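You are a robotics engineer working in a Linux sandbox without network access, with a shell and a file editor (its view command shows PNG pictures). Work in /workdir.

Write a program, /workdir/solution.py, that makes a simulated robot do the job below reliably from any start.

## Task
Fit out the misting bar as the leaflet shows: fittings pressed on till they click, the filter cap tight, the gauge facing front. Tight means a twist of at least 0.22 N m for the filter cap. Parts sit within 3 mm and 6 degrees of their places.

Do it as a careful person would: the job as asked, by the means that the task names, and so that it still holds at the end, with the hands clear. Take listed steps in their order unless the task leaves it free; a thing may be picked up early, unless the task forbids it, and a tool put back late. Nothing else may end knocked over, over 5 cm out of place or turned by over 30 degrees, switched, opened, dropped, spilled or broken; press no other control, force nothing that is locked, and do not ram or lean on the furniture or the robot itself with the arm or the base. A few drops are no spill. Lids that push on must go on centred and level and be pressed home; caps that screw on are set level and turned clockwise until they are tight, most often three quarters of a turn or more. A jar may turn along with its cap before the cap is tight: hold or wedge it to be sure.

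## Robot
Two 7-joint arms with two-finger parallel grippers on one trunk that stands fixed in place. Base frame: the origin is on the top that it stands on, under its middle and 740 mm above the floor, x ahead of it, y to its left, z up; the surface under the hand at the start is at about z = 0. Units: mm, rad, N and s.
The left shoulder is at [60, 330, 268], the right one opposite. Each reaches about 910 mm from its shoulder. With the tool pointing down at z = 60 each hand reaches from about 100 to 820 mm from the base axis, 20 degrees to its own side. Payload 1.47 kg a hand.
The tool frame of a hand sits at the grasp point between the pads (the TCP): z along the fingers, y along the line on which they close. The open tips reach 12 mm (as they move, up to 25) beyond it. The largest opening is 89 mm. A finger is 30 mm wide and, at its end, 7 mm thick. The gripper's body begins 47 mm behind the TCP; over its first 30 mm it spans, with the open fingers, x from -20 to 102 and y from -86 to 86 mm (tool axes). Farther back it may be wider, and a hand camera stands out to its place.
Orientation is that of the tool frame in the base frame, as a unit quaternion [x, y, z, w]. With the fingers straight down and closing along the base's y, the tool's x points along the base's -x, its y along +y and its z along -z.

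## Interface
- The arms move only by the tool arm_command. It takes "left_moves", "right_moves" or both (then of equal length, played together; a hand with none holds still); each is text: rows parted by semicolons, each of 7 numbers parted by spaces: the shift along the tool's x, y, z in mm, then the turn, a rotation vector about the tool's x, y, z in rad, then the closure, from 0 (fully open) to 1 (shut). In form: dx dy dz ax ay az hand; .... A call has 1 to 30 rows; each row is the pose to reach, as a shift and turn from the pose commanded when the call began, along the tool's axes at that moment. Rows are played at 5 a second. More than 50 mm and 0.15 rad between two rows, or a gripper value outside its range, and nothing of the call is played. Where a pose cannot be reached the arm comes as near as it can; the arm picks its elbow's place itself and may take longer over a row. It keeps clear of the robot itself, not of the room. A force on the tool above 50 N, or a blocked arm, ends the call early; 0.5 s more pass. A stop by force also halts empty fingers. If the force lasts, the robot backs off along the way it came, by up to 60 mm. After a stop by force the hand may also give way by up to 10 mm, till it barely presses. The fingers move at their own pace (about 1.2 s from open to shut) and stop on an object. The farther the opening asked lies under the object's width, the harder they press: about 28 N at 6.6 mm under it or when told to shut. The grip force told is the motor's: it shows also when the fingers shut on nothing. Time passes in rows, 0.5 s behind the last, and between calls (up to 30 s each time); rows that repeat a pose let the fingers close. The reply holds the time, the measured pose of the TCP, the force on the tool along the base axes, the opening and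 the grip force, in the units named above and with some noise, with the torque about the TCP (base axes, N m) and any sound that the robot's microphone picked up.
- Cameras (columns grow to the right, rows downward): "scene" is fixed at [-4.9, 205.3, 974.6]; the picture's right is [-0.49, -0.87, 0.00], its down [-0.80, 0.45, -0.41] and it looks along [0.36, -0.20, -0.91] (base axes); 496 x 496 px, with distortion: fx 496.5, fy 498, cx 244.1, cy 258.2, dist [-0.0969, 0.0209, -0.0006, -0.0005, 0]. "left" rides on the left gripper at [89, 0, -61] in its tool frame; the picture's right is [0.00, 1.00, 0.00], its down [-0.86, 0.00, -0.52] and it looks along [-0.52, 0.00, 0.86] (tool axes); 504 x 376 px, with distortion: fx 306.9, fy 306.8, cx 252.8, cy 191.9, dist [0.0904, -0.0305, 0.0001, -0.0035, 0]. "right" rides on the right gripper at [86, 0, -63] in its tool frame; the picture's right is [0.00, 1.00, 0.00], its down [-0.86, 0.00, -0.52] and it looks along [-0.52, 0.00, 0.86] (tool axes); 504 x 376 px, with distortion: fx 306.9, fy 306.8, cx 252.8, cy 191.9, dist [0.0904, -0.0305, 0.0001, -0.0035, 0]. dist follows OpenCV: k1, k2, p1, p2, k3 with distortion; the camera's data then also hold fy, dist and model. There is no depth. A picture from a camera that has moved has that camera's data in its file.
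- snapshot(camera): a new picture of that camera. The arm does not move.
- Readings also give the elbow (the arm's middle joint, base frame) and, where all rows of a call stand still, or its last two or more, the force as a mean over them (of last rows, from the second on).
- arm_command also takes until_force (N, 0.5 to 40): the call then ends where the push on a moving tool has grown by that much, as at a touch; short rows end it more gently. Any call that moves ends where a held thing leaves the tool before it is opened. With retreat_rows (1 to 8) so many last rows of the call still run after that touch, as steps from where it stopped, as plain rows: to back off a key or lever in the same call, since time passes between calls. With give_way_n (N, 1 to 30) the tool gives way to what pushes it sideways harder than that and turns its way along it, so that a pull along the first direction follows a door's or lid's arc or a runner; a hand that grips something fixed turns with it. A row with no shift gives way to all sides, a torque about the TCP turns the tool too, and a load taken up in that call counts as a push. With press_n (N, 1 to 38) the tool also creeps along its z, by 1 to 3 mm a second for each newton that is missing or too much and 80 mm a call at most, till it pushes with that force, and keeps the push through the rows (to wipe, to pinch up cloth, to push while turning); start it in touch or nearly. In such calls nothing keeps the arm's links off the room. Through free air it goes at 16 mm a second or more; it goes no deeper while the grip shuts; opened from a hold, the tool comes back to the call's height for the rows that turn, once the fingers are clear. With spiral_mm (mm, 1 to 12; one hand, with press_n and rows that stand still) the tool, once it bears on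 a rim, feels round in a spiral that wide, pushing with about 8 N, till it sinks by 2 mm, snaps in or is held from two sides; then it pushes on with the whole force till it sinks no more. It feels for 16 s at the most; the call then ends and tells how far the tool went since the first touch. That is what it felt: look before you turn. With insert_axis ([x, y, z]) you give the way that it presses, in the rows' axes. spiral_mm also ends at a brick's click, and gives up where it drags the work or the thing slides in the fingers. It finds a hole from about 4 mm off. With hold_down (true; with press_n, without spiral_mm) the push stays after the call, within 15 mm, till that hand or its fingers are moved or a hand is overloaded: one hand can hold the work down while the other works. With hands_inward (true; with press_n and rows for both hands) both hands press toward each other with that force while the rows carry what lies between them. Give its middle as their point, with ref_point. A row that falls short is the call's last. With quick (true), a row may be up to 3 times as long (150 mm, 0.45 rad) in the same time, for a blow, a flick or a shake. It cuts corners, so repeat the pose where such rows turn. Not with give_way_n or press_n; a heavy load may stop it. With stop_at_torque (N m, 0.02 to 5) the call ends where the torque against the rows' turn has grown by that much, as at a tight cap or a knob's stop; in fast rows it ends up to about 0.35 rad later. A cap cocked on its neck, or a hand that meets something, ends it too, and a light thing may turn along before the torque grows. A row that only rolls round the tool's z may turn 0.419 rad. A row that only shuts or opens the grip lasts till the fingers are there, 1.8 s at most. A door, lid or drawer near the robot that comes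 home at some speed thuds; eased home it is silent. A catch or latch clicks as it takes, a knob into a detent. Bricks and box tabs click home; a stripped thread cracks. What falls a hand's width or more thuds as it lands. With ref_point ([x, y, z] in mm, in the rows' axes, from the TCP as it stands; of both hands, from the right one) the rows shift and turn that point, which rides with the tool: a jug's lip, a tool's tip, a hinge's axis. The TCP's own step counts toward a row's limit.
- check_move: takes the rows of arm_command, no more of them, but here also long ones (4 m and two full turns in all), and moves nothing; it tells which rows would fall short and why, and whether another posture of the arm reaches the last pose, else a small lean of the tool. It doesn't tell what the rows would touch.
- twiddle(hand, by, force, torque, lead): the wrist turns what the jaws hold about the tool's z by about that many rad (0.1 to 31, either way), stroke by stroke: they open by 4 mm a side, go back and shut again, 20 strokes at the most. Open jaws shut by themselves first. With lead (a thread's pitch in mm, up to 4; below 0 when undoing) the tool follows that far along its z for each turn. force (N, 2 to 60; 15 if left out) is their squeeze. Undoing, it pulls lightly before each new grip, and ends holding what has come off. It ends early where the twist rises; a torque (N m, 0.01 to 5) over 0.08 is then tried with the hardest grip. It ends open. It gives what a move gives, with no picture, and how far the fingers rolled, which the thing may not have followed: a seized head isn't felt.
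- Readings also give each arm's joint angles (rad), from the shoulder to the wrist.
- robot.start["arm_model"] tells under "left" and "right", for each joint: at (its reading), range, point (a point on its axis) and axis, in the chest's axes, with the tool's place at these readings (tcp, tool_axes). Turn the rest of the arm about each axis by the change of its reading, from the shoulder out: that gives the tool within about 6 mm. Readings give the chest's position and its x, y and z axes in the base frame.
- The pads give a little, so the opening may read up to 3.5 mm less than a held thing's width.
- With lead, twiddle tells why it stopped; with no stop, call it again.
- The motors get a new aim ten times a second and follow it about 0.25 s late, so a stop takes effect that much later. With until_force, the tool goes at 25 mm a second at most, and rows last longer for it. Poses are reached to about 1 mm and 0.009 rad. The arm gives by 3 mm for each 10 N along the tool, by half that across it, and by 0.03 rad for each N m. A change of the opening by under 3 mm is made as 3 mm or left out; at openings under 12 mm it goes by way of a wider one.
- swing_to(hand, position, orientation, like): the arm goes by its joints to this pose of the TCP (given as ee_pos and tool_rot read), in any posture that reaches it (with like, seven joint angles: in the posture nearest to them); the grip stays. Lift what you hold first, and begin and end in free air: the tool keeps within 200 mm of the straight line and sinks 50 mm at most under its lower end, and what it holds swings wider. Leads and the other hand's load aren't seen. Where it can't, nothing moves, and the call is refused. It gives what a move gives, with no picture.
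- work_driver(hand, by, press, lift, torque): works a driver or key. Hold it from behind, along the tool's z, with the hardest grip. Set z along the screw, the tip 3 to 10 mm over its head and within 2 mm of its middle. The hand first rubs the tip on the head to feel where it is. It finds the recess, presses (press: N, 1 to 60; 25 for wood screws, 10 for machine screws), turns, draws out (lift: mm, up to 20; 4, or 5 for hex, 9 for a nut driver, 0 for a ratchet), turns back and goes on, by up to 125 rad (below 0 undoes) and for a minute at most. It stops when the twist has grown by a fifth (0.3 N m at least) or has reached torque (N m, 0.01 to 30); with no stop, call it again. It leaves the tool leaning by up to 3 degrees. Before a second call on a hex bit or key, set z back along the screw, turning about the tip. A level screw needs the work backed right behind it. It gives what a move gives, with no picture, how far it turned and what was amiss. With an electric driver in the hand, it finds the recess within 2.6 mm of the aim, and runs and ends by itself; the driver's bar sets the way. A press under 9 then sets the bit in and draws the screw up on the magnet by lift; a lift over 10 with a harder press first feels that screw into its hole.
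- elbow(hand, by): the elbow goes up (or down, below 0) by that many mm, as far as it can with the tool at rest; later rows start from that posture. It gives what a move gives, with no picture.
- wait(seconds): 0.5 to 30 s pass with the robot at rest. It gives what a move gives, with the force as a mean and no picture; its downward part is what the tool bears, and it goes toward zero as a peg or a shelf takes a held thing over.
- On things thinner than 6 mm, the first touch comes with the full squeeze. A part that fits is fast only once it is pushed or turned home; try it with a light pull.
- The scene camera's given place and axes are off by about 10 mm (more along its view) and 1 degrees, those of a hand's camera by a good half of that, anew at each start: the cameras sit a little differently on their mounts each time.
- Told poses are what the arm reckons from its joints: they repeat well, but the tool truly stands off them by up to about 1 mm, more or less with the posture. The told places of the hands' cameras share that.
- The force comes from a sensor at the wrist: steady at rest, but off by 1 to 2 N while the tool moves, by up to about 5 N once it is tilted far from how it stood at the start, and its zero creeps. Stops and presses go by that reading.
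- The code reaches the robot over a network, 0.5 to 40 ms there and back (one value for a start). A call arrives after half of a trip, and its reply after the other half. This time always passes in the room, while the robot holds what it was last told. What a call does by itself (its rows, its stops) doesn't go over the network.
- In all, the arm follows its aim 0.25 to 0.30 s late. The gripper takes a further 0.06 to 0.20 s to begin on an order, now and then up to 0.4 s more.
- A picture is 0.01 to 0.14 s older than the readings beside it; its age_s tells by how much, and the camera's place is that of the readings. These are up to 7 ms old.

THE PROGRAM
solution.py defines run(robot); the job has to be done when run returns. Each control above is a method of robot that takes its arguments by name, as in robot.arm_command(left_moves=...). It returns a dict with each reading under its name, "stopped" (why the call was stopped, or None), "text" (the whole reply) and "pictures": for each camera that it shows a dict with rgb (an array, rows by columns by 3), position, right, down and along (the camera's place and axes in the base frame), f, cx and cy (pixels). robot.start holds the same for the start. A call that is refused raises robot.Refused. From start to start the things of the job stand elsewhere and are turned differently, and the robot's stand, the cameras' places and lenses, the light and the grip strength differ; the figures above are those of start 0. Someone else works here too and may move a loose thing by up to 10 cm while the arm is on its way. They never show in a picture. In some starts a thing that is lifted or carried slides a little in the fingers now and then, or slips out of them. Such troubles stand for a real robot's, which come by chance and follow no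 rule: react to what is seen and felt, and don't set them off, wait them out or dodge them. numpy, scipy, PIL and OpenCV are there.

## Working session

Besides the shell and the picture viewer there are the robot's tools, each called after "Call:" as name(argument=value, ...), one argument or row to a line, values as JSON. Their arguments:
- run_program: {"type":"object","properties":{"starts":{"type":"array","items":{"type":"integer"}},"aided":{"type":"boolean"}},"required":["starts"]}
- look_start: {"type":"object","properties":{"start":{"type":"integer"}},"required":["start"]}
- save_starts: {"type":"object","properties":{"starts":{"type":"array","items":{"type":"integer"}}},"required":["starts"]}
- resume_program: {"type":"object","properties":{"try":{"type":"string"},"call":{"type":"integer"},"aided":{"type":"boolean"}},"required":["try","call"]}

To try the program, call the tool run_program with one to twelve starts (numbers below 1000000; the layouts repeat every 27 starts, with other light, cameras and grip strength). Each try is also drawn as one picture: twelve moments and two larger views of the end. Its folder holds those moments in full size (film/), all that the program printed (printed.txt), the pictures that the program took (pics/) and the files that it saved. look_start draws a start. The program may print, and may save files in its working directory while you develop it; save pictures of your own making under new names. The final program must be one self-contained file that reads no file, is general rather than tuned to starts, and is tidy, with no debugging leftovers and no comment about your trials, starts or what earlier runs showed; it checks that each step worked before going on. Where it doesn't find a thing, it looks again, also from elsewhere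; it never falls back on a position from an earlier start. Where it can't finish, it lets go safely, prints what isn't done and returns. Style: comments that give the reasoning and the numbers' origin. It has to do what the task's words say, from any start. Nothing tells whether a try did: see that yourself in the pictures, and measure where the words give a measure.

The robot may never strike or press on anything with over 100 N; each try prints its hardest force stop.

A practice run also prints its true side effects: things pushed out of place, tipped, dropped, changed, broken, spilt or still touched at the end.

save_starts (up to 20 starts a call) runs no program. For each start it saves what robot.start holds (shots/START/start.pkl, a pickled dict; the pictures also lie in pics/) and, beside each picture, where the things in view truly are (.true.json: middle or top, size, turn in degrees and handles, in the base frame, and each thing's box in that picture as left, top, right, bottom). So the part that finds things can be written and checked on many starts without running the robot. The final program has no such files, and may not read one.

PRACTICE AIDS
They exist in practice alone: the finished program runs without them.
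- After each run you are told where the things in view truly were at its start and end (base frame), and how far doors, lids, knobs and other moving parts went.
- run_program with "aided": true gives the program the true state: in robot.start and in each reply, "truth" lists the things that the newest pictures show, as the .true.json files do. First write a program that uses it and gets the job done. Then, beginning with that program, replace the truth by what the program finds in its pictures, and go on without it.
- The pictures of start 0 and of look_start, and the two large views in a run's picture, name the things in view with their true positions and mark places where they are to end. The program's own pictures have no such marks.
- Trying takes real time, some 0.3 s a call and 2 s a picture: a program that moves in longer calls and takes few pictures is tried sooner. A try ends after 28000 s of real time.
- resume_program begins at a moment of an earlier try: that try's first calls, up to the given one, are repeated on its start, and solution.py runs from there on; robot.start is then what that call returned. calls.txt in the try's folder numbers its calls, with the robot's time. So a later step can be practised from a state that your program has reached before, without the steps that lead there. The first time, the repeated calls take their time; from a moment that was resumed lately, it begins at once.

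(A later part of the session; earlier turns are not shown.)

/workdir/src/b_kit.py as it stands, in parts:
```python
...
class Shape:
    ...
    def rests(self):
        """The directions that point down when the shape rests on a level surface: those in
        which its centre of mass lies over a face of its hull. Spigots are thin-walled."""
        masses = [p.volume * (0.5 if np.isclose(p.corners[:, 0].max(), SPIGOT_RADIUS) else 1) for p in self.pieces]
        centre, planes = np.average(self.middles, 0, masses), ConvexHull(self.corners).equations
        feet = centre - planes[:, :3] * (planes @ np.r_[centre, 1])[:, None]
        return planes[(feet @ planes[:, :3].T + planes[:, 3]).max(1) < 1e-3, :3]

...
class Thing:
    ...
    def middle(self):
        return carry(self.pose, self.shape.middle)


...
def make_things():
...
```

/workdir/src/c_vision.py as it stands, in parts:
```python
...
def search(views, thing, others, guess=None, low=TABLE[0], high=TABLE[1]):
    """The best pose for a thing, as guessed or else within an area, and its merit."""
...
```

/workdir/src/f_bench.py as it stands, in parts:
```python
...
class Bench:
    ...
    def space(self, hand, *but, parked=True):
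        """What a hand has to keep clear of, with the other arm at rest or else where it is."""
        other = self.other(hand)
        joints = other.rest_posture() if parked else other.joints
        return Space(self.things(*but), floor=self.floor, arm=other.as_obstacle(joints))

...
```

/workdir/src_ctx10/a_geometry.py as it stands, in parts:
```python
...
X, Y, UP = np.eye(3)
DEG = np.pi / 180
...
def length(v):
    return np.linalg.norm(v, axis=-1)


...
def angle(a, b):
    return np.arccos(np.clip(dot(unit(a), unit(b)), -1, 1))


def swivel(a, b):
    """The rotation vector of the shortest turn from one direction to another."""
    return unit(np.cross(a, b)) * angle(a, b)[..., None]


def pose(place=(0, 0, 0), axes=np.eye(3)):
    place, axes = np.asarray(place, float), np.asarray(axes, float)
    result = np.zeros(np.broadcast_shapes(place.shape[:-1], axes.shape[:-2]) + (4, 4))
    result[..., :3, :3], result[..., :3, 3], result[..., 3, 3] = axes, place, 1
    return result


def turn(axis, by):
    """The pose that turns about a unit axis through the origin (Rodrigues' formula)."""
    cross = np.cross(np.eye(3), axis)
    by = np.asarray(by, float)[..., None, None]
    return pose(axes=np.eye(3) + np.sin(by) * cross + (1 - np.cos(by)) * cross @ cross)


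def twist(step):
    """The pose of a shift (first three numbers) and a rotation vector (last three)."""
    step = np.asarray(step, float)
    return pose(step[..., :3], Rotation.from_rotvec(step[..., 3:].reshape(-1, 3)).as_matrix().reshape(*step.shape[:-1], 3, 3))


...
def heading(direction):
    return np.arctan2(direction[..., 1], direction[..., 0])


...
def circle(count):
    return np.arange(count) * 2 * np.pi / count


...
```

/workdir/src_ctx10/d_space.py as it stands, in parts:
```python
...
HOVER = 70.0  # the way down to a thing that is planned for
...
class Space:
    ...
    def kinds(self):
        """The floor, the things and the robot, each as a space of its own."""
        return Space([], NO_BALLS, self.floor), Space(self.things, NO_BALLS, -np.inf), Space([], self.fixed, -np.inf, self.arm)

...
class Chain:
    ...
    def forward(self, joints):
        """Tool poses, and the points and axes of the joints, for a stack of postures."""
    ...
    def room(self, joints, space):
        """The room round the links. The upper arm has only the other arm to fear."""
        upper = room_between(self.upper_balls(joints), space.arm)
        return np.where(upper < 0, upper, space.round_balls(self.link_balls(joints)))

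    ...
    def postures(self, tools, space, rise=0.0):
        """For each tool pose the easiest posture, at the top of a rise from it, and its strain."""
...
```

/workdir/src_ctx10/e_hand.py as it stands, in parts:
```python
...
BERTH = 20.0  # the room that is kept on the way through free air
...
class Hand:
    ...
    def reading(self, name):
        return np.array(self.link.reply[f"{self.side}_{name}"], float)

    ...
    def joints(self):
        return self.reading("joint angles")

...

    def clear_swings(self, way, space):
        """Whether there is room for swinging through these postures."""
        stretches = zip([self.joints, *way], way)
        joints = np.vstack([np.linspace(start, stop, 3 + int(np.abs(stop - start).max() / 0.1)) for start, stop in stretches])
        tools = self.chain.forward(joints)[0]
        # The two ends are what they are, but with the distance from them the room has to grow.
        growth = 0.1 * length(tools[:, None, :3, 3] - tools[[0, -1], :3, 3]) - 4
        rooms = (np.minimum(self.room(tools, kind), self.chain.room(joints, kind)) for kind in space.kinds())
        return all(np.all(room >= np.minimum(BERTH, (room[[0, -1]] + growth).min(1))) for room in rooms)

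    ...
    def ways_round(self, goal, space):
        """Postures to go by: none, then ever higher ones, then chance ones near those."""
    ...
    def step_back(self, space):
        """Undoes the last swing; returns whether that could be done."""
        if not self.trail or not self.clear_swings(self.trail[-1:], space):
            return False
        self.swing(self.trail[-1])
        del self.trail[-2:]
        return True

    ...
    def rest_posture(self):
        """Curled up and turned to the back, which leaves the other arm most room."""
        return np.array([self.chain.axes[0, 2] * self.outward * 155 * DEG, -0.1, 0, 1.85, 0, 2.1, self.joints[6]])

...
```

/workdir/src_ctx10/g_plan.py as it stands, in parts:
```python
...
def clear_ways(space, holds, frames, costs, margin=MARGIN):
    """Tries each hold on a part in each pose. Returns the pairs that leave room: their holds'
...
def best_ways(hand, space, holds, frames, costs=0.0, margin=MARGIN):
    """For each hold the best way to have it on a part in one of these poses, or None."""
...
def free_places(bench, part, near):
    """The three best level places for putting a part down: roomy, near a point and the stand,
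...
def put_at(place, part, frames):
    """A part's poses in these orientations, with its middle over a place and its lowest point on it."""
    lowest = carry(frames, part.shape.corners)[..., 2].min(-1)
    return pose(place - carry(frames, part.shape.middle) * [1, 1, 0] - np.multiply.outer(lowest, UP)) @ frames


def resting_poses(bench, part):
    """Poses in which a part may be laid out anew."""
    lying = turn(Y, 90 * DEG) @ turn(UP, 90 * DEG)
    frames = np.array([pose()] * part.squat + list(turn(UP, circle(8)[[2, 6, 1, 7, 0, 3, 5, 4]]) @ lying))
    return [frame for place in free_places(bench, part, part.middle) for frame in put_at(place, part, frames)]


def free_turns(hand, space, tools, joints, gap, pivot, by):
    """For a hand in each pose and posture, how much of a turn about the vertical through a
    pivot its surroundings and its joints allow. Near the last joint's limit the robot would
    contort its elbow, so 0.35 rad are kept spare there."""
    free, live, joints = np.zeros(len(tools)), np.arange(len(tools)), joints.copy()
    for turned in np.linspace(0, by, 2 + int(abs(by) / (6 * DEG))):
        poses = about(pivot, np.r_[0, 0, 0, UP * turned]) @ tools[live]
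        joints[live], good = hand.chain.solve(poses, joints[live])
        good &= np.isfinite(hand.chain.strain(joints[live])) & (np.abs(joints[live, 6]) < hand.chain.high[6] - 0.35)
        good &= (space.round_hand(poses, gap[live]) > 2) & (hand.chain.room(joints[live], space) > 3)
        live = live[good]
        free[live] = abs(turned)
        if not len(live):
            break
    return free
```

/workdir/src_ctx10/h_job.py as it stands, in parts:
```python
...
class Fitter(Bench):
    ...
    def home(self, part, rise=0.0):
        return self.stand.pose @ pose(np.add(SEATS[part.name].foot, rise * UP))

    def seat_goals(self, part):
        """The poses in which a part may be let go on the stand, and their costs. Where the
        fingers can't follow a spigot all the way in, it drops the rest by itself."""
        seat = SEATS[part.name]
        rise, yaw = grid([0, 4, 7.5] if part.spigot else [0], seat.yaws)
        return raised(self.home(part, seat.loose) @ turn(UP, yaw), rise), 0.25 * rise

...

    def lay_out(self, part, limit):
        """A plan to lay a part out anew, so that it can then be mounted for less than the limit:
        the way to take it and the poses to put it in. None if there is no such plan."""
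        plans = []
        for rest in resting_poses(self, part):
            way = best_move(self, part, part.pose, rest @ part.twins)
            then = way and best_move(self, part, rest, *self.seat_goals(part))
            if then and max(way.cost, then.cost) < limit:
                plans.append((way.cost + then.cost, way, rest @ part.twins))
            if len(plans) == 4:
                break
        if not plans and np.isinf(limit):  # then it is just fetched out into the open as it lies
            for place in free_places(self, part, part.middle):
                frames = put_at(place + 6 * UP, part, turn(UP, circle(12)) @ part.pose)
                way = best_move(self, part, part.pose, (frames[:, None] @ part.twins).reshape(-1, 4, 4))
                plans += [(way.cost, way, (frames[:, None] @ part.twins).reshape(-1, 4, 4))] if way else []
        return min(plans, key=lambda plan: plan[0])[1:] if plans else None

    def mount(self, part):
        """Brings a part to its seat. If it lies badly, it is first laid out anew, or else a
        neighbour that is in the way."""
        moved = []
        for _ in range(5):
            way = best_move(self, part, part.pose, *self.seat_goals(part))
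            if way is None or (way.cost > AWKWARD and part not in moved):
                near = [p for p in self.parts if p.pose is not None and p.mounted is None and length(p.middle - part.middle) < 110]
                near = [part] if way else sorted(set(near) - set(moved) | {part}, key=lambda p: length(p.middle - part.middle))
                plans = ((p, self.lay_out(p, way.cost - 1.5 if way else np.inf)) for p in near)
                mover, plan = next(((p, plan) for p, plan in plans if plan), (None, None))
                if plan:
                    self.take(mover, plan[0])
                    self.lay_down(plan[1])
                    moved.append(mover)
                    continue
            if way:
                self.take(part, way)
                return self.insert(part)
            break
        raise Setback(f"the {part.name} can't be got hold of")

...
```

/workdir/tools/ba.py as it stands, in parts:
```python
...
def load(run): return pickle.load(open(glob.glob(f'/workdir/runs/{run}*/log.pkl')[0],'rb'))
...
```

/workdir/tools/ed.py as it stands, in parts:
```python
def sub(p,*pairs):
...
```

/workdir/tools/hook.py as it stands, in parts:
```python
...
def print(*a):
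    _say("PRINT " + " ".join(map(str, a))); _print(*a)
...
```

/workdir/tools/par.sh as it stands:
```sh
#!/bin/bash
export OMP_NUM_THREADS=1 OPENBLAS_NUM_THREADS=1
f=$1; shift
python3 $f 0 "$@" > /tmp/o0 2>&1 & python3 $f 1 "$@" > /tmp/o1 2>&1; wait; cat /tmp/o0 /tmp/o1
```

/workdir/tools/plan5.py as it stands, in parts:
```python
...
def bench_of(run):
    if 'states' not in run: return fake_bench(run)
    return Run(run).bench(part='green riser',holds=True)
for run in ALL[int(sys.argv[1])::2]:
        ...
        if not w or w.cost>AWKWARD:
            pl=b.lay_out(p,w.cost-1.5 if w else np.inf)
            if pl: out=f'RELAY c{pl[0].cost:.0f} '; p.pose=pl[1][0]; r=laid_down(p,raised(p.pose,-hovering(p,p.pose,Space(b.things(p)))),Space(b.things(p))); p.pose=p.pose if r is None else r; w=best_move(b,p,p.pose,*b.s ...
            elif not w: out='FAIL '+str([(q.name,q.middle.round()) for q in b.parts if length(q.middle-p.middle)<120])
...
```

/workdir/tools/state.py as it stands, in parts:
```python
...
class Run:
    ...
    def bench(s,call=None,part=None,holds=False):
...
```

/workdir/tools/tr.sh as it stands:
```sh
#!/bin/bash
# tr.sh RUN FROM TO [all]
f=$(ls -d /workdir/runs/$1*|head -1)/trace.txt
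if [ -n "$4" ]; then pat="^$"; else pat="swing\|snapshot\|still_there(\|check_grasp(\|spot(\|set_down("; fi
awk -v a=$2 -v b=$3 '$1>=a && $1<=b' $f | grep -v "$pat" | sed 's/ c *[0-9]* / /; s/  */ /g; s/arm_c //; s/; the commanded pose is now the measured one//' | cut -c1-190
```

```bash
cd /workdir; tools/tr.sh 033_start11 660 690 all | grep -v "still_there\|snapshot" | cut -c1-150 | head -50; python3 - <<'E'
exec(open('/workdir/tools/state.py').read())
R=Run('033_start11')
b=R.bench(690); 
for h in b.hands: print(h.side,h.joints.round(2),h.pose[:3,3].round(),h.part and h.part.name)
o=b.hands[1]; sp=b.space(o,parked=False); q=o.rest_posture()
for wy in list(o.ways_round(q,sp))[:7]:
    J=np.vstack([np.linspace(a,z,3+int(np.abs(z-a).max()/.1)) for a,z in zip([o.joints,*wy],[*wy,q])]); T=o.chain.forward(J)[0]
    g=0.1*length(T[:,None,:3,3]-T[[0,-1],:3,3])-4
    for nm,kind in zip('ftr',sp.kinds()):
        r1,r2=o.room(T,kind),o.chain.room(J,kind); r=np.minimum(r1,r2); need=np.minimum(BERTH,(r[[0,-1]]+g).min(1)); i=(r-need).argmin()
        if (r<need).any(): print('      ',len(wy),nm,f'{i}/{len(J)} hand {r1[i]:.0f} links {r2[i]:.0f} need {need[i]:.0f} ends',r[[0,-1]].round())
E
```

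```text
 661 t1258.7 . l n6 {'until_force': 6.0} p[116.1 90.6 106.3] f[-0.9 0.5 -1.9] tz-0.01 g24.8
 662 t1258.7 bring_over -> (@[97.2 102.5 54.0],39.40,.)
 662 t1258.7 sight_load(.)
 663 t1258.7 !! swing_to refused: it found no way there; nothing moved
 664 t1262.9 . swing r n1 p[-229.3 -439.7 337.9] f[0.3 1.3 0.3] tz-0.03 g0.0 q[-2.5 -0.0 0.0 1.8 -0.4 2.0 0.6]
 665 t1265.3 . swing r n1 p[116.5 -605.9 366.8] f[0.2 1.2 0.1] tz0.13 g0.0 q[-1.1 -0.2 -0.0 1.9 -0.3 2.0 -0.1]
 666 t1267.5 . swing r n1 p[310.3 -315.7 393.5] f[-0.2 0.5 -0.1] tz0.03 g0.0 q[0.2 -0.4 0.0 1.9 -0.2 2.0 -0.8]
 667 t1269.6 . swing r n1 p[72.9 -110.8 416.3] f[-0.1 0.8 0.4] tz-0.04 g0.0 q[1.5 -0.6 0.1 2.0 -0.1 2.0 -1.4]
 668 t1272.5 . swing r n1 p[-129.2 -304.6 434.5] f[0.1 0.6 0.0] tz-0.03 g0.0 q[2.8 -0.8 0.1 2.0 0.0 2.0 -2.1]
 669 t1275.2 . swing r n1 p[-123.1 50.9 267.0] f[-0.1 0.2 0.6] tz-0.10 g0.0 q[2.3 0.3 0.0 1.7 -0.6 1.8 -2.1]
 671 t1277.4 . swing r n1 p[-341.9 -4.1 391.3] f[-0.1 0.9 0.4] tz-0.04 g0.0 q[2.4 0.2 0.2 1.4 -0.4 1.6 -1.9]
 672 t1280.5 . swing r n1 p[-237.0 -230.6 342.0] f[-0.4 0.7 0.4] tz-0.05 g0.0 q[2.7 -0.3 0.0 2.0 0.1 1.8 0.1]
 673 t1282.2 . swing r n1 p[-122.0 153.9 267.1] f[-0.3 0.4 0.5] tz-0.12 g0.0 q[2.5 0.6 -0.4 1.4 -0.5 1.7 0.4]
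 674 t1282.2 locate_load: views 2 score 0.70 foot[-1.0 0.9 -0.9] tilt 1.7 each[0.60 0.65] doubt 0.33
 674 t1282.2 sight_load XX Setback: the right arm finds no way to its rest
 674 t1282.2 insert XX Setback: the right arm finds no way to its rest
 674 t1282.2 mount XX Setback: the right arm finds no way to its rest
 674 t1282.2 PRINT coupling: the right arm finds no way to its rest
 674 t1282.2 recover(coupling, .)
 674 t1282.2 free_hand()
 675 t1287.1 . l n1 p[116.3 89.9 115.9] f[-1.0 0.7 -2.2] tz0.00 g24.8
 676 t1288.2 . l n3 p[116.1 90.3 235.0] f[-0.8 0.3 -2.4] tz-0.02 g24.8
 676 t1288.2 lay_down(.)
 676 t1288.2 bring_over(., 33.09)
 676 t1288.2 bring_over XX Setback: the right arm finds no way to its rest
 676 t1288.2 lay_down XX Setback: the right arm finds no way to its rest
 676 t1288.2 lay_down(.)
 676 t1288.2 bring_over(., 41.59)
 676 t1288.2 bring_over XX Setback: the right arm finds no way to its rest
 676 t1288.2 lay_down XX Setback: the right arm finds no way to its rest
 676 t1288.2 lay_down(.)
 676 t1288.2 bring_over(., 41.59)
 676 t1288.2 bring_over XX Setback: the right arm finds no way to its rest
 676 t1288.2 lay_down XX Setback: the right arm finds no way to its rest
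 677 t1292.7 . l n9 p[279.1 -107.7 235.4] f[-0.6 0.4 -2.0] tz0.00 g24.8
 678 t1301.5 . l n19 {'until_force': 3} p[279.5 -107.5 36.9] f[-0.8 1.5 -0.4] tz0.02 g24.8 STOP stopped in row 18 (left hand): the force on the tool c
 678 t1301.5 let_go(32.40)
 679 t1302.5 . l n1 p[279.5 -107.5 36.8] f[-0.7 0.6 -1.2] tz0.01 g32.4
 680 t1303.6 . l n3 p[280.0 -107.8 56.9] f[-0.7 0.5 -1.4] tz0.00 g32.4
 681 t1305.9 . l n5 p[279.6 -108.2 234.5] f[-0.7 0.7 -1.2] tz0.02 g32.4
 682 t1307.8 . l n1 p[279.7 -108.1 235.4] f[-0.7 0.6 -1.3] tz0.00 g0.0
 682 t1307.8 catch_up(())
 682 t1307.8 find(coupling)
 682 t1307.8 find XX Setback: the right arm finds no way to its rest
 682 t1307.8 recover XX Setback: the right arm finds no way to its rest
 682 t1307.8 PRINT coupling: the right arm finds no way to its rest
 682 t1307.8 recover(coupling, .)
 682 t1307.8 free_hand()
 683 t1309.3 . l n1 p[279.8 -108.2 245.6] f[-0.6 0.7 -1.3] tz0.02 g0.0
 683 t1309.3 catch_up(())
left [0.92 0.93 0.09 0.48 0.32 2.45 0.57] [ 280. -108.  315.] coupling
right [ 2.55  0.56 -0.44  1.36 -0.49  1.74  0.41] [-122.  154.  267.] None
       0 t 16/55 hand 13 links 107 need 20 ends [30. 30.]
       0 r 17/55 hand 5 links -115 need 20 ends [16. 30.]
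       1 r 7/57 hand -111 links -94 need 20 ends [16. 30.]
       1 r 10/57 hand -117 links -116 need 20 ends [16. 30.]
       1 r 27/65 hand -97 links -41 need 20 ends [16. 30.]
       1 r 19/62 hand -18 links -124 need 20 ends [16. 30.]
       2 r 29/72 hand -88 links -31 need 20 ends [16. 30.]
       2 r 6/74 hand 7 links -79 need 20 ends [16. 30.]
```

```bash
cd /workdir; python3 - <<'E'
exec(open('tools/ed.py').read())
sub('e_hand.py',
('def clear_swings(self, way, space):','def clear_swings(self, way, space, berth=BERTH):'),
('np.minimum(BERTH, (room[[0, -1]]','np.minimum(berth, (room[[0, -1]]'),
('''        """Undoes the last swing; returns whether that could be done."""
        if not self.trail or not self.clear_swings(self.trail[-1:], space):''','''        """Undoes the last swing, which needs less room than a new way; returns whether that could be done."""
        if not self.trail or not self.clear_swings(self.trail[-1:], space, 4):'''))
E
python3 - <<'E'
exec(open('/workdir/tools/state.py').read())
R=Run('033_start11')
b=R.bench(674); h=b.hands[0]; o=b.hands[1]; b.link.reply=R.reading(674); sp=b.space(o,parked=False)
q=np.array(R.reading(672)['right_joint angles']); print(q,o.joints,[o.clear_swings([q],sp,x) for x in (20,10,4,0)])
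E
grep "PRINT\|lay_out\|take(" data/033/033_start14/trace.txt | grep -A8 -m1 "take(stopper" | cut -c1-160;  grep "PRINT" runs/033_start17/trace.txt runs/033_start18/trace.txt runs/033_start22/trace.txt runs/033_start9/trace.txt | cut -c1-160
```

```text
[ 2.69 -0.3   0.01  1.99  0.14  1.76  0.07] [ 2.55  0.57 -0.43  1.36 -0.49  1.75  0.41] [False, True, True, True]
 394 t 706.8 c  139     take(stopper, <r c2.5 phi105 lean23u w11 o34 h1.7 q[0.4 -0.3 0.0 2.7 -0.1 1.2 -1.9]>)
 425 t 795.3 c  145     lay_out(stopper, inf)
 425 t 795.3 c  199     lay_out -> (<r c1.8 phi105 lean9u w11 o34 h1.5 q[0.8 -0.1 0.0 2.5 -0.1 0.8 1.5]>,.)
 425 t 795.3 c  199     take(stopper, <r c1.8 phi105 lean9u w11 o34 h1.5 q[0.8 -0.1 0.0 2.5 -0.1 0.8 1.5]>)
 450 t 867.5 c  205     lay_out(stopper, inf)
 450 t 867.5 c  261     lay_out -> (<r c1.8 phi105 lean9u w11 o34 h1.5 q[0.8 -0.1 0.0 2.5 -0.1 0.9 1.7]>,.)
 450 t 867.5 c  261     take(stopper, <r c1.8 phi105 lean9u w11 o34 h1.5 q[0.8 -0.1 0.0 2.5 -0.1 0.9 1.7]>)
 475 t 939.8 c  267     lay_out(stopper, inf)
 475 t 939.8 c  324     lay_out -> (<r c1.8 phi105 lean9u w11 o34 h1.5 q[0.8 -0.1 0.0 2.5 -0.1 0.9 1.6]>,.)
runs/033_start17/trace.txt: 507 t 994.6 c  175   PRINT stopper: the stopper can't be got hold of
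runs/033_start17/trace.txt: 908 t1795.1 c  253 PRINT The misting bar is fitted out.
runs/033_start18/trace.txt: 228 t 453.1 c   68   PRINT green nozzle: no longer in place: green nozzle
runs/033_start18/trace.txt: 619 t1164.9 c  124   PRINT coupling: no free way for the left hand
runs/033_start18/trace.txt: 781 t1476.6 c  146 PRINT The misting bar is fitted out.
runs/033_start22/trace.txt: 264 t 526.9 c   80   PRINT green nozzle: something is in the left hand's way
runs/033_start22/trace.txt: 425 t 814.1 c  111   PRINT yellow nozzle: the right hand did not get there: out of reach
runs/033_start22/trace.txt: 879 t1721.8 c  207 PRINT The misting bar is fitted out.
runs/033_start9/trace.txt: 461 t 879.4 c  106   PRINT screen: the screen can't be brought to its place as it is held
runs/033_start9/trace.txt: 815 t1576.3 c  148 PRINT The misting bar is fitted out.
```

```bash
cd /workdir; python3 - <<'E'
exec(open('/workdir/tools/state.py').read())
for run in ('033_start14','033_start17'):
  R=Run(run)
  b=R.bench(part='stopper',holds=True); p=R.P['stopper']; goals,costs=b.seat_goals(p)
  print(run,b.home(p)[:3,3].round(),heading(b.stand.pose[:3,0])/DEG,len(p.holds),p.middle.round(),angle(p.pose[:3,2],UP)/DEG)
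  for h in b.hands:
    sp=b.space(h,p)
    which,where,tools,op,cost=clear_ways(sp,p.holds,goals,costs)
    J,strain=h.chain.postures(tools,sp,HOVER)
    ok=np.isfinite(strain)
    phi=np.array([angle(p.holds[k].tool[:3,2],-UP)/DEG for k in which]).round()
    print(h.side,len(which),ok.sum(),{f:(int((phi==f).sum()),int(ok[phi==f].sum())) for f in np.unique(phi)})
    for f in np.unique(phi[ok]):
        k=np.flatnonzero(ok&(phi==f)); k=k[(cost+strain)[k].argmin()]
        print('   ',f,cost[k].round(1),strain[k].round(1),J[k].round(1),'dir',(heading(-tools[k,:3,2])/DEG).round(),'w',p.holds[which[k]].width.round())
E
```

```text
033_start14 [99. 29. 37.] 15.44679236668779 982 [ 254. -252.   19.] 99.84652504524082
left 509 302 {np.float64(0.0): (294, 294), np.float64(15.0): (8, 8), np.float64(30.0): (48, 0), np.float64(37.0): (52, 0), np.float64(45.0): (92, 0), np.float64(60.0): (8, 0), np.float64(75.0): (7, 0)}
    0.0 0.1 0.8 [ 1.4 -0.5  0.   2.7  0.   0.9  2.2] dir -131.0 w 15.0
    15.0 2.8 3.6 [ 0.3 -1.5  1.   2.9  1.2  1.5 -0.7] dir 105.0 w 15.0
right 509 384 {np.float64(0.0): (294, 294), np.float64(15.0): (8, 8), np.float64(30.0): (48, 48), np.float64(37.0): (52, 34), np.float64(45.0): (92, 0), np.float64(60.0): (8, 0), np.float64(75.0): (7, 0)}
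    0.0 0.1 0.0 [ 1.5 -0.3  0.   2.5  0.   0.9  0.7] dir -131.0 w 15.0
    15.0 2.8 0.0 [ 1.5 -0.   0.   2.2 -0.1  1.2 -0.3] dir 105.0 w 15.0
    30.0 0.9 0.0 [ 1.6  0.2  0.   2.  -0.1  1.5 -0.2] dir 105.0 w 15.0
    37.0 1.0 0.9 [ 1.6  0.3  0.   1.9 -0.2  1.6 -0.2] dir 105.0 w 15.0
033_start17 [136. -42.  37.] 26.556781617953423 982 [ 197. -288.   19.] 99.83997503840388
left 4608 3916 {np.float64(0.0): (1283, 1238), np.float64(15.0): (1091, 1023), np.float64(30.0): (730, 728), np.float64(37.0): (651, 511), np.float64(45.0): (555, 259), np.float64(60.0): (204, 102), np.float64(75.0): (94, 55)}
    0.0 0.0 0.0 [ 1.4 -0.2  0.   2.5 -0.   0.9  1.3] dir -105.0 w 15.0
    15.0 0.1 0.0 [ 1.5 -0.2  0.   2.5 -0.3  0.9  1.7] dir 177.0 w 15.0
    30.0 0.4 0.0 [ 1.4  0.3  0.   1.9 -0.   1.5 -0. ] dir -78.0 w 15.0
    37.0 0.5 0.0 [1.3 0.3 0.  1.8 0.1 1.6 0.2] dir -63.0 w 15.0
    45.0 0.7 0.0 [1.3 0.5 0.  1.7 0.1 1.8 0.1] dir -63.0 w 15.0
    60.0 1.1 0.0 [1.3 0.7 0.  1.4 0.2 2.1 0.2] dir -63.0 w 15.0
    75.0 5.4 0.4 [ 0.8  0.9  0.5  1.3  0.2  2.2 -2.6] dir -48.0 w 15.0
right 4608 2586 {np.float64(0.0): (1283, 1283), np.float64(15.0): (1091, 1006), np.float64(30.0): (730, 142), np.float64(37.0): (651, 43), np.float64(45.0): (555, 51), np.float64(60.0): (204, 34), np.float64(75.0): (94, 27)}
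    0.0 0.1 0.8 [ 1.3 -0.5  0.   2.7  0.   0.9  0.3] dir -105.0 w 15.0
    15.0 0.1 0.0 [ 1.5 -0.4  0.   2.6 -0.3  1.1  2.2] dir 147.0 w 15.0
    30.0 0.3 0.5 [ 1.6 -0.1  0.   2.4 -0.3  1.3  2.6] dir 132.0 w 15.0
    37.0 1.0 1.6 [ 1.6 -0.1  0.   2.3 -0.4  1.4  2.7] dir 132.0 w 15.0
    45.0 1.0 2.0 [ 0.2 -0.6  0.5  2.9  1.1  1.3 -2.3] dir -48.0 w 16.0
    60.0 1.4 1.5 [ 0.5 -0.4  0.   2.9  1.1  1.3  0.7] dir -48.0 w 15.0
    75.0 5.4 2.3 [ 0.4 -0.1  0.   2.8  1.2  1.5 -2.7] dir -48.0 w 15.0
```

```bash
cd /workdir; grep -A400 "fit_out(stopper" runs/033_start17/trace.txt | grep "PRINT\|lay_out\|take(\|find ->\|insert" | head -20 | cut -c1-160; python3 - <<'E'
exec(open('/workdir/tools/state.py').read())
R=Run('033_start17')
b=R.bench(part='stopper',holds=True); p=R.P['stopper']; goals,costs=b.seat_goals(p)
phi=np.array([angle(h.tool[:3,2],-UP)/DEG for h in p.holds]).round()
for h in b.hands:
    sp=b.space(h,p)
    takes=best_ways(h,sp,p.holds,p.pose@p.twins); puts=best_ways(h,sp,p.holds,goals,costs)
    print(h.side,[(int(f),int((phi==f).sum()),sum(bool(takes[k]) for k in np.flatnonzero(phi==f)),sum(bool(puts[k]) for k in np.flatnonzero(phi==f)),sum(bool(puts[k] and takes[k]) for k in np.flatnonzero(phi==f))) for f in np.unique(phi)])
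print([(q.name,q.middle.round()) for q in b.parts if length(q.middle-p.middle)<150],heading(p.pose[:3,2])/DEG)
E
```

```text
 377 t 686.1 c   81     lay_out(stopper, inf)
 377 t 686.1 c   97     lay_out -> (<l c3.2 phi105 lean23d w11 o34 h1.7 q[1.2 1.1 0.0 0.7 0.3 1.6 -0.5]>,.)
 377 t 686.1 c   97     take(stopper, <l c3.2 phi105 lean23d w11 o34 h1.7 q[1.2 1.1 0.0 0.7 0.3 1.6 -0.5]>)
 407 t 756.8 c   99       find -> None err[0.4 -0.5 -0.5] tilt 99.8/99 at[394 -106 11]
 407 t 756.8 c  103     lay_out(stopper, inf)
 407 t 756.8 c  117     lay_out -> (<l c1.7 phi105 lean9u w11 o34 h1.5 q[0.9 0.6 0.0 1.6 0.0 1.1 2.4]>,.)
 407 t 756.8 c  117     take(stopper, <l c1.7 phi105 lean9u w11 o34 h1.5 q[0.9 0.6 0.0 1.6 0.0 1.1 2.4]>)
 432 t 816.4 c  118       find -> None err[-0.3 -0.5 -0.8] tilt 99.8/99 at[398 -108 10]
 432 t 816.4 c  121     lay_out(stopper, inf)
 432 t 816.4 c  135     lay_out -> (<l c1.7 phi105 lean9d w11 o34 h1.5 q[0.9 0.6 0.0 1.6 0.1 1.1 -0.7]>,.)
 432 t 816.4 c  135     take(stopper, <l c1.7 phi105 lean9d w11 o34 h1.5 q[0.9 0.6 0.0 1.6 0.1 1.1 -0.7]>)
 457 t 875.3 c  136       find -> None err[0.6 -0.9 -0.5] tilt 99.8/99 at[395 -109 11]
 457 t 875.3 c  140     lay_out(stopper, inf)
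 457 t 875.3 c  154     lay_out -> (<l c1.7 phi105 lean9u w11 o34 h1.5 q[0.9 0.6 0.0 1.6 0.0 1.1 2.4]>,.)
 457 t 875.3 c  154     take(stopper, <l c1.7 phi105 lean9u w11 o34 h1.5 q[0.9 0.6 0.0 1.6 0.0 1.1 2.4]>)
 482 t 934.2 c  156       find -> None err[0.1 -0.0 -0.5] tilt 99.9/99 at[392 -108 11]
 482 t 934.2 c  160     lay_out(stopper, inf)
 482 t 934.2 c  174     lay_out -> (<l c1.7 phi105 lean9u w11 o34 h1.5 q[0.9 0.6 0.0 1.6 0.0 1.1 2.4]>,.)
 482 t 934.2 c  174     take(stopper, <l c1.7 phi105 lean9u w11 o34 h1.5 q[0.9 0.6 0.0 1.6 0.0 1.1 2.4]>)
 507 t 994.6 c  175       find -> None err[-0.3 -0.1 -0.7] tilt 99.8/99 at[395 -108 10]
left [(0, 84, 0, 70, 0), (15, 80, 0, 58, 0), (30, 74, 0, 52, 0), (37, 76, 0, 48, 0), (45, 68, 3, 42, 0), (60, 80, 34, 16, 0), (75, 112, 22, 11, 0), (90, 198, 10, 0, 0), (105, 120, 28, 0, 0), (120, 90, 0, 0, 0)]
right [(0, 84, 0, 70, 0), (15, 80, 0, 58, 0), (30, 74, 0, 49, 0), (37, 76, 0, 15, 0), (45, 68, 3, 23, 0), (60, 80, 34, 16, 0), (75, 112, 9, 11, 0), (90, 198, 2, 0, 0), (105, 120, 0, 0, 0), (120, 90, 0, 0, 0)]
[('cap', array([ 291., -346.,   21.])), ('screen', array([ 208., -378.,   33.])), ('stopper', array([ 197., -288.,   19.]))] 88.89735246003814
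```

```bash
cd /workdir; python3 - <<'E'
exec(open('tools/ed.py').read())
sub('g_plan.py',
('''    """Poses in which a part may be laid out anew."""
''','''    """Poses in which a part may be laid out anew: lying or, unless it is tall, upright."""
'''),
('[pose()] * part.squat','[pose()] * int(part.shape.middle[2] < 30)'))
sub('h_job.py',
('''    def lay_out(self, part, limit):
        """A plan to lay a part out anew, so that it can then be mounted for less than the limit:
        the way to take it and the poses to put it in. None if there is no such plan."""
''','''    def lay_out(self, part, limit, hemmed_in):
        """A plan to lay a part out anew, so that it can then be mounted for less than the limit:
        the way to take it and the poses to put it in. None if there is no such plan."""
'''),
('if not plans and np.isinf(limit):','if not plans and hemmed_in:'),
('self.lay_out(p, way.cost - 1.5 if way else np.inf))','self.lay_out(p, way.cost - 1.5 if way else np.inf, not way and p not in moved))'))
sub('/workdir/tools/plan5.py',('pl=b.lay_out(p,w.cost-1.5 if w else np.inf)','pl=b.lay_out(p,w.cost-1.5 if w else np.inf,not w)'),
("out=f'RELAY c{pl[0].cost:.0f} '","out=f'RELAY c{pl[0].cost:.0f} t{angle(pl[1][0][:3,2],UP)/DEG:.0f} '"),
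("    return Run(run).bench(part='green riser',holds=True)","""    b=Run(run).bench(part='green riser',holds=True); f='/workdir/data/clutter_'+run.split('/')[-1]+'.pkl'
    if os.path.exists(f): b.clutter[0].shape.balls=pickle.load(open(f,'rb'))
    if abs(heading(b.leaflet.pose[:3,0]))>8*DEG: b.leaflet.pose=pose((440,b.leaflet.middle[1],0))
    return b"""))
E
tools/build.sh dev; time tools/par.sh tools/plan5.py 14 17 19 11
```

```text
2543 solution.py
start11 l2|l1|rr:RELAY c5 t90 r4|l5|r5|rn:RELAY c3 t90 l5|sto:RELAY c2 t90 l6 V1|l2|l2|l3|l6|l1
start17 l2|l1|r5|l4|r4|r4|sto:RELAY c3 t90 |l3|l2|cou:RELAY c3 t90 l4|l2|l1
start14 l2|l1|l4|r5|r4|l5|sto:RELAY c6 t0 r2|r4|l2|cou:RELAY c4 t90 l3|r4|r1
start19 l2|l1|rr:RELAY c4 t90 l4|gn:RELAY c2 t90 l4|l4|l4|sto:RELAY c2 t90 l5|r2|r2|l4|tap:RELAY c2 t0 r3 V0|l4
real	3m41.701s
user	6m34.952s
sys	0m22.175s
```

```bash
cd /workdir; python3 - <<'E'
exec(open('tools/ed.py').read())
sub('g_plan.py',
('''    lying = turn(Y, 90 * DEG) @ turn(UP, 90 * DEG)
''','''    down = part.rests[(part.rests @ Y).argmax()]
    lying = twist(np.r_[0, 0, 0, swivel(down, Y)])
    lying = turn(Y, 90 * DEG) @ turn(UP, -90 * DEG) @ lying
'''))
E
python3 - <<'E'
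exec(open('/workdir/tools/dev.py').read())
for p in make_things()[3]:
    down = p.rests[(p.rests @ Y).argmax()]
    lying = turn(Y, 90 * DEG) @ turn(UP, -90 * DEG) @ twist(np.r_[0, 0, 0, swivel(down, Y)])
    print(p.name,down.round(2),(lying[:3,:3]@down).round(2),(angle(lying[:3,2],UP)/DEG).round(), lying[:3,1].round(2))
E
grep -n "def swivel" -A6 src/a_geometry.py
```

```text
green riser [0.13 0.99 0.02] [ 0.  0. -1.] 91.0 [-0.02  0.13 -0.99]
yellow riser [-0.13  0.99  0.03] [ 0.  0. -1.] 92.0 [-0.03 -0.13 -0.99]
red riser [-0.13  0.99  0.04] [ 0.  0. -1.] 93.0 [-0.04 -0.13 -0.99]
cap [0.13 0.99 0.  ] [ 0. -0. -1.] 90.0 [ 0.    0.13 -0.99]
tap [ 0.5   0.87 -0.  ] [ 0. -0. -1.] 90.0 [ 0.    0.5  -0.87]
coupling [-0.13  0.99 -0.  ] [ 0.  0. -1.] 90.0 [ 0.   -0.13 -0.99]
gauge [ 0.  1. -0.] [ 0.  0. -1.] 90.0 [ 0.  0. -1.]
screen [ 0.13  0.99 -0.  ] [ 0. -0. -1.] 90.0 [ 0.    0.13 -0.99]
green nozzle [-0.13  0.99  0.02] [ 0.  0. -1.] 91.0 [-0.02 -0.13 -0.99]
yellow nozzle [-0.13  0.99  0.02] [ 0.  0. -1.] 91.0 [-0.02 -0.13 -0.99]
red nozzle [-0.13  0.99  0.02] [ 0.  0. -1.] 91.0 [-0.02 -0.13 -0.99]
stopper [0.13 0.98 0.17] [ 0. -0. -1.] 100.0 [-0.17  0.13 -0.98]
55:def swivel(a, b):
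56-    """The rotation vector of the shortest turn from one direction to another."""
57-    return unit(np.cross(a, b)) * angle(a, b)[..., None]
58-
59-
60-def pose(place=(0, 0, 0), axes=np.eye(3)):
61-    place, axes = np.asarray(place, float), np.asarray(axes, float)
```

```bash
cd /workdir; python3 - <<'E'
exec(open('tools/ed.py').read())
sub('g_plan.py',
(('    down = part.rests[(part.rests @ Y)','    return [frame for place'),'''    lying = twist(np.r_[0, 0, 0, swivel(part.rests[(part.rests @ Y).argmax()], -UP)])
    frames = np.array([pose()] * int(part.shape.middle[2] < 30) + list(turn(UP, circle(8)[[0, 4, 7, 5, 6, 1, 3, 2]]) @ lying))
'''))
E
grep -n "def resting_poses" -A6 src/g_plan.py; tools/build.sh dev; time N=7 tools/par.sh tools/plan5.py 14 17
```

```text
164:def resting_poses(bench, part):
165-    """Poses in which a part may be laid out anew: lying or, unless it is tall, upright."""
166-    lying = twist(np.r_[0, 0, 0, swivel(part.rests[(part.rests @ Y).argmax()], -UP)])
167-    frames = np.array([pose()] * int(part.shape.middle[2] < 30) + list(turn(UP, circle(8)[[0, 4, 7, 5, 6, 1, 3, 2]]) @ lying))
168-    return [frame for place in free_places(bench, part, part.middle) for frame in put_at(place, part, frames)]
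169-
170-
2543 solution.py
start14 l2|l1|l4|r5|r4|l5|sto:RELAY c6 t0 r2
start17 l2|l1|r5|l4|r4|r4|sto:RELAY c3 t100 r7
real	2m13.760s
user	3m12.265s
sys	0m8.212s
```

```bash
cd /workdir; cat tools/nozzles.py; python3 tools/nozzles.py nozzle runs/033_* 2>&1 | cut -c1-150 | head -60
```

```text
import sys,glob,re
for d in sorted(sum((glob.glob(f'/workdir/runs/{a}*') for a in sys.argv[2:]),[])):
    L=open(d+'/trace.txt').read().split('\n'); cur=None; rec=None
    for i,l in enumerate(L):
        m=re.search(r'take\(([\w ]+), <(\w) c\S+ (phi\d+) (lean\w+) w(\d+)',l)
        if m: cur=m.group(1); rec=[d.split('/')[-1][-7:],cur[:8],m.group(2),m.group(3)]
        if cur and sys.argv[1] in cur:
            m=re.search(r'locate_load: views (\d) score (\S+) foot(\[.*?\]) tilt (\S+).*doubt (\S+)',l)
            if m: ll=f"v{m.group(1)} s{m.group(2)} t{m.group(4)} d{m.group(5)}"
            m=re.search(r'sight_load -> \w+ err(\[.*?\]) tilt (\S+)',l)
            if m: rec+=[ll,m.group(1),m.group(2)]
            if 'set_down(' in l: i0=i
            m=re.search(r'set_down -> (\S+)',l)
            if m:
                z=[re.search(r'p\[\S+ \S+ (\S+)\] f\[(\S+) (\S+) (\S+)\]',x) for x in L[i0+1:i]]
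                rec+=['short '+m.group(1),'dz '+' '.join(f"{float(q.group(1))-float(z[0].group(1)):.1f}" for q in z[1:-1] if q)]
            m=re.search(r'touch_top -> @\[\S+ \S+ (\S+)\]',l)
            if m:
                q=re.search(r'p\[\S+ \S+ (\S+)\]',L[i-1]); rec+=[f"above {float(q.group(1))-float(m.group(1)):.1f}"]; print(*rec); cur=None
            if 'not in its seat' in l and 'PRINT' in l: print(*rec,'LOST'); cur=None
```

```bash
cd /workdir; python3 - <<'E'
exec(open('tools/ed.py').read())
sub('g_plan.py',
(('    frames = np.array([pose()] * int(','def free_turns'),'''    stances = [pose()[None]] * int(part.shape.middle[2] < 30) + [turn(UP, circle(8)[[0, 4, 7, 5, 6, 1, 3, 2]]) @ lying]
    return [frame for frames in stances for place in free_places(bench, part, part.middle) for frame in put_at(place, part, frames)]


'''),('lying or, unless it is tall, upright.','upright, unless it is tall, or lying.'))
E
tools/build.sh dev; python3 tools/nozzles.py nozzle 033_ 2>&1 | sed 's/ \[/[/g' | cut -c1-160
```

```text
2543 solution.py
start10 green no l phi60 v3 s0.60 t0.3 d0.15[-0.8 1.9 -1.2] 0.3/1 short 5.36 dz -0.6 -0.7 -0.7 -2.3 -2.7 -3.0 -4.3 above 7.0
start10 yellow n l phi60 v3 s0.57 t1.6 d0.16[0.5 0.6 -0.9] 1.8/1 short 0.22 dz -0.7 -2.0 -2.8 -3.5 -4.6 -5.0 -7.3 above 0.0
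start10 red nozz l phi60 v3 s0.57 t1.5 d0.14[-1.0 -0.0 -0.4] 1.5/1 short -1.24 dz -0.2 -0.8 -1.0 -1.9 -2.3 -3.5 -6.6 above -1.2
start11 green no l phi37 v3 s0.53 t0.5 d0.20[0.4 1.0 -1.8] 0.5/1 short 6.14 dz -1.5 -1.5 -1.9 -2.3 -3.6 -4.3 -5.0 above 6.3
start11 yellow n r phi60 v3 s0.56 t0.9 d0.18[-0.9 -0.2 -0.2] 0.8/0 short 0.86 dz -0.1 -0.9 -0.9 -1.4 -2.9 -3.3 -3.7 -4.2 -4.4 -4.8 above 2.9
start11 red nozz l phi37 v3 s0.52 t2.2 d0.16[0.3 0.9 -0.5] 2.4/1 short 3.04 dz -0.4 -0.9 -0.9 -1.8 -2.7 -3.5 -3.7 -4.5 -5.0 -5.3 above 4.9
start14 green no r phi30 v3 s0.51 t6.0 d0.19[0.5 2.1 -1.9] 5.8/1 short 2.76 dz -1.0 -1.1 -1.1 -1.9 -3.3 -4.1 -4.3 above 5.0
start14 yellow n r phi45 v3 s0.54 t1.7 d0.17[0.9 3.3 -1.1] 1.6/1 short -1.92 dz -0.2 -0.7 -0.9 -2.1 -2.7 -3.2 -4.0 -7.3 above -0.9
start14 red nozz l phi45 v3 s0.58 t1.8 d0.16[-0.9 0.3 0.3] 1.8/1 short 5.31 dz -0.8 -0.9 -1.2 -2.0 -3.2 -3.6 -4.7 -4.8 -5.0 -5.1 above 5.1
start15 green no r phi45 v3 s0.55 t4.7 d0.18[-1.1 -1.6 -2.2] 4.6/5 short 1.09 dz -0.2 -0.9 -1.0 -1.3 -2.3 -3.6 -4.0 -4.7 above 4.3
start15 yellow n l phi45 v3 s0.48 t2.8 d0.17[-0.8 -0.2 -1.7] 3.0/2 short 1.53 dz -1.4 -2.2 -2.2 -3.8 -4.6 -4.8 -5.6 above 3.0
start15 red nozz l phi37 v3 s0.55 t1.2 d0.18[-1.7 -0.8 -0.6] 1.3/1 short 7.00 dz -1.0 -2.2 -2.2 -2.7 -3.8 -4.7 -5.1 -5.9 -6.0 -6.0 v3 s0.57 t0.2 d0.21[-1.0 -0.6
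start17 green no l phi60 v3 s0.69 t2.0 d0.18[-1.0 0.6 -2.2] 2.2/1 short 3.22 dz 0.1 -0.5 -0.5 -1.7 -2.7 -3.0 -3.8 above 4.9
start17 yellow n r phi37 v3 s0.48 t0.3 d0.17[-0.8 -0.2 -0.9] 0.3/0 short 1.31 dz 0.0 -0.6 -0.6 -2.1 -2.5 -3.2 -4.2 -4.4 above 2.9
start17 red nozz r phi37 v3 s0.57 t0.6 d0.16[-0.5 -0.3 -0.4] 0.7/1 short -2.05 dz -0.1 -0.5 -1.4 -1.9 -2.5 -3.2 -4.0 -7.7 above -1.1
start18 green no l phi37 v3 s0.48 t4.6 d0.17[-0.0 0.3 -0.6] 4.5/2 short 3.03 dz -0.7 -1.4 -1.4 -2.1 -3.0 -3.7 -4.5 -4.9 -4.9 -5.1 above 4.5
start18 yellow n r phi30 v3 s0.51 t1.0 d0.17[-1.4 1.2 -0.7] 0.9/1 short 2.82 dz -0.1 -0.9 -1.0 -1.8 -2.6 -3.4 -3.7 -4.3 -4.8 above 2.9
start18 red nozz r phi60 v3 s0.56 t2.3 d0.17[-0.4 -0.4 -0.2] 2.3/1 short 1.42 dz -0.6 -1.1 -1.2 -1.9 -2.8 -4.4 above 1.6
start19 green no l phi60 v3 s0.50 t2.9 d0.15[0.0 0.1 -0.8] 3.0/3 short 0.83 dz -0.2 -1.1 -1.0 -1.6 -2.4 -3.6 above 0.9
start19 yellow n l phi37 v3 s0.47 t2.4 d0.21[-0.9 0.5 -1.8] 2.2/1 short 2.67 dz -0.1 -0.1 -0.8 -1.8 -2.8 above 3.8
start19 red nozz l phi30 v3 s0.51 t1.2 d0.19[-1.8 0.2 -1.8] 1.2/1 short 1.32 dz -0.7 -1.0 -1.3 -2.3 -3.4 -4.3 -4.7 -5.4 above 2.2
start21 green no r phi60 v3 s0.55 t0.8 d0.12[1.1 -0.5 -2.1] 0.6/1 short 5.56 dz -1.2 -1.9 -2.0 -2.9 -3.9 -4.6 -5.1 above 7.9
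start21 yellow n r phi30 v3 s0.40 t1.3 d0.23[2.4 0.6 -1.4] 1.3/1 short 4.97 dz -0.1 -0.9 -1.0 -1.4 -2.1 -3.5 -3.9 -4.3 -4.3 -4.4 LOST
start21 red nozz r phi45 v3 s0.52 t0.9 d0.19[1.0 -0.3 -1.6] 0.9/1 short 2.07 dz 0.0 -0.8 -0.8 -1.7 -2.5 -3.1 above 4.1
start22 green no r phi75 v3 s0.45 t1.9 d0.13[0.2 -2.2 -0.4] 1.9/1 short 2.58 dz 0.1 -0.3 -0.4 -1.1 -1.6 -2.1 -3.5 -4.0 -4.0 -4.0 above 3.5
start22 yellow n r phi60 v3 s0.53 t3.3 d0.18[0.3 -1.3 -0.2] 3.5/1 short 2.04 dz 0.0 -0.2 -0.5 -1.3 -2.8 -3.2 -3.7 -4.5 -4.9 -5.1 above 2.1
start22 red nozz l phi45 v3 s0.52 t1.1 d0.20[-1.1 0.2 -0.3] 1.1/1 short 1.23 dz -0.3 -0.3 -0.3 -1.5 -2.7 -3.1 -4.9 above 0.3
start26 green no r phi37 v3 s0.54 t2.2 d0.16[-0.1 1.1 -1.6] 2.3/1 short 6.08 dz -1.0 -1.1 -1.6 -1.8 -3.2 -3.7 -4.2 -5.2 LOST
start26 yellow n r phi37 v3 s0.54 t2.6 d0.20[1.3 0.6 -1.6] 2.4/1 short 1.95 dz -1.2 -1.7 -1.7 -2.1 -3.6 -4.1 -4.4 above 4.5
start26 red nozz r phi60 v3 s0.63 t0.8 d0.12[-0.4 0.2 -0.3] 0.6/0 short 5.90 dz -0.5 -1.2 -1.3 -1.6 -2.2 -3.6 -4.7 -5.4 -5.4 -5.4 above 7.8
_start8 green no r phi60 v3 s0.58 t0.6 d0.14[0.4 -0.6 -1.4] 0.6/1 short 3.61 dz -0.3 -0.7 -0.9 -1.7 -2.5 -3.2 -3.9 -4.4 -4.6 -4.6 above 4.5
_start8 yellow n l phi60 v3 s0.54 t0.1 d0.14[0.0 1.6 0.1] 0.2/1 short 4.24 dz -0.2 -0.8 -0.9 -1.3 -1.9 -3.0 -3.5 -4.5 -4.5 -4.6 above 4.0
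_start8 red nozz r phi15 v3 s0.45 t3.5 d0.15[0.1 -0.8 -0.6] 3.7/3 short 2.37 dz 0.0 -0.6 -0.6 -1.7 -2.7 -3.1 -3.7 -3.9 -4.2 -4.5 above 3.4
_start9 green no r phi60 v3 s0.59 t0.8 d0.14[-0.6 0.6 -1.5] 1.0/1 short -0.13 dz -0.6 -0.7 -1.7 -2.6 -2.9 -4.0 -5.3 above 0.9
_start9 yellow n r phi37 v3 s0.56 t1.2 d0.17[-0.3 -0.9 -1.7] 1.3/1 short 3.57 dz -0.7 -1.2 -1.2 -1.6 -2.3 -3.8 -4.2 -4.8 -4.8 -4.8 above 4.9
_start9 red nozz r phi37 v3 s0.57 t1.7 d0.15[-0.3 -1.3 0.0] 1.6/4 short 4.53 dz -0.3 -0.5 -0.5 -1.3 -2.0 -3.1 -3.6 -4.2 -4.2 -4.4 above 4.9
```

```bash
cd /workdir; cat > tools/setdowns.py <<'E'
import sys,glob,re
# setdowns.py PART RUNPREFIX...: force against height in set_down
for d in sorted(sum((glob.glob(f'/workdir/runs/{a}') for a in sys.argv[2:]),[])):
    L=open(d+'/trace.txt').read().split('\n'); cur=None
    for i,l in enumerate(L):
        m=re.search(r'take\(([\w ]+), <(\w) c\S+ (phi\d+) (lean\w+) w(\d+)',l)
        if m: cur=m.group(1); phi=m.group(3)
        m=re.search(r'set_down\(@\[(\S+) (\S+) (\S+)\]',l)
        if m and cur and sys.argv[1] in cur:
            g=[float(x) for x in m.groups()]; out=[]; f0=None
            for x in [L[i-1]]+L[i+1:i+20]:
                q=re.search(r'p\[(\S+) (\S+) (\S+)\] f\[(\S+) (\S+) (\S+)\].* g(\S+)',x)
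                if not q: break
                v=[float(y) for y in q.groups()]
                if f0 is None: f0=v[3:6]; g0=v[6]; continue
                out.append(f"{v[2]-g[2]:.1f}:{v[5]-f0[2]:.0f}({v[0]-g[0]:.0f},{v[1]-g[1]:.0f}|{v[3]-f0[0]:.0f},{v[4]-f0[1]:.0f}){'S' if 'HEARD' in x else ''}")
            print(d.split('/')[-1][-7:],cur[:6],phi,f"g{g0}>{v[6]}",*out)
E
python3 tools/setdowns.py nozzle 033_start26 033_start21 033_start10 033_start15 033_start11| sed 's/-0\b/0/g'
```

```text
Traceback (most recent call last):
  File "/workdir/tools/setdowns.py", line 14, in <module>
    v=[float(y) for y in q.groups()]
       ~~~~~^^^
ValueError: could not convert string to float: 'ot'
```

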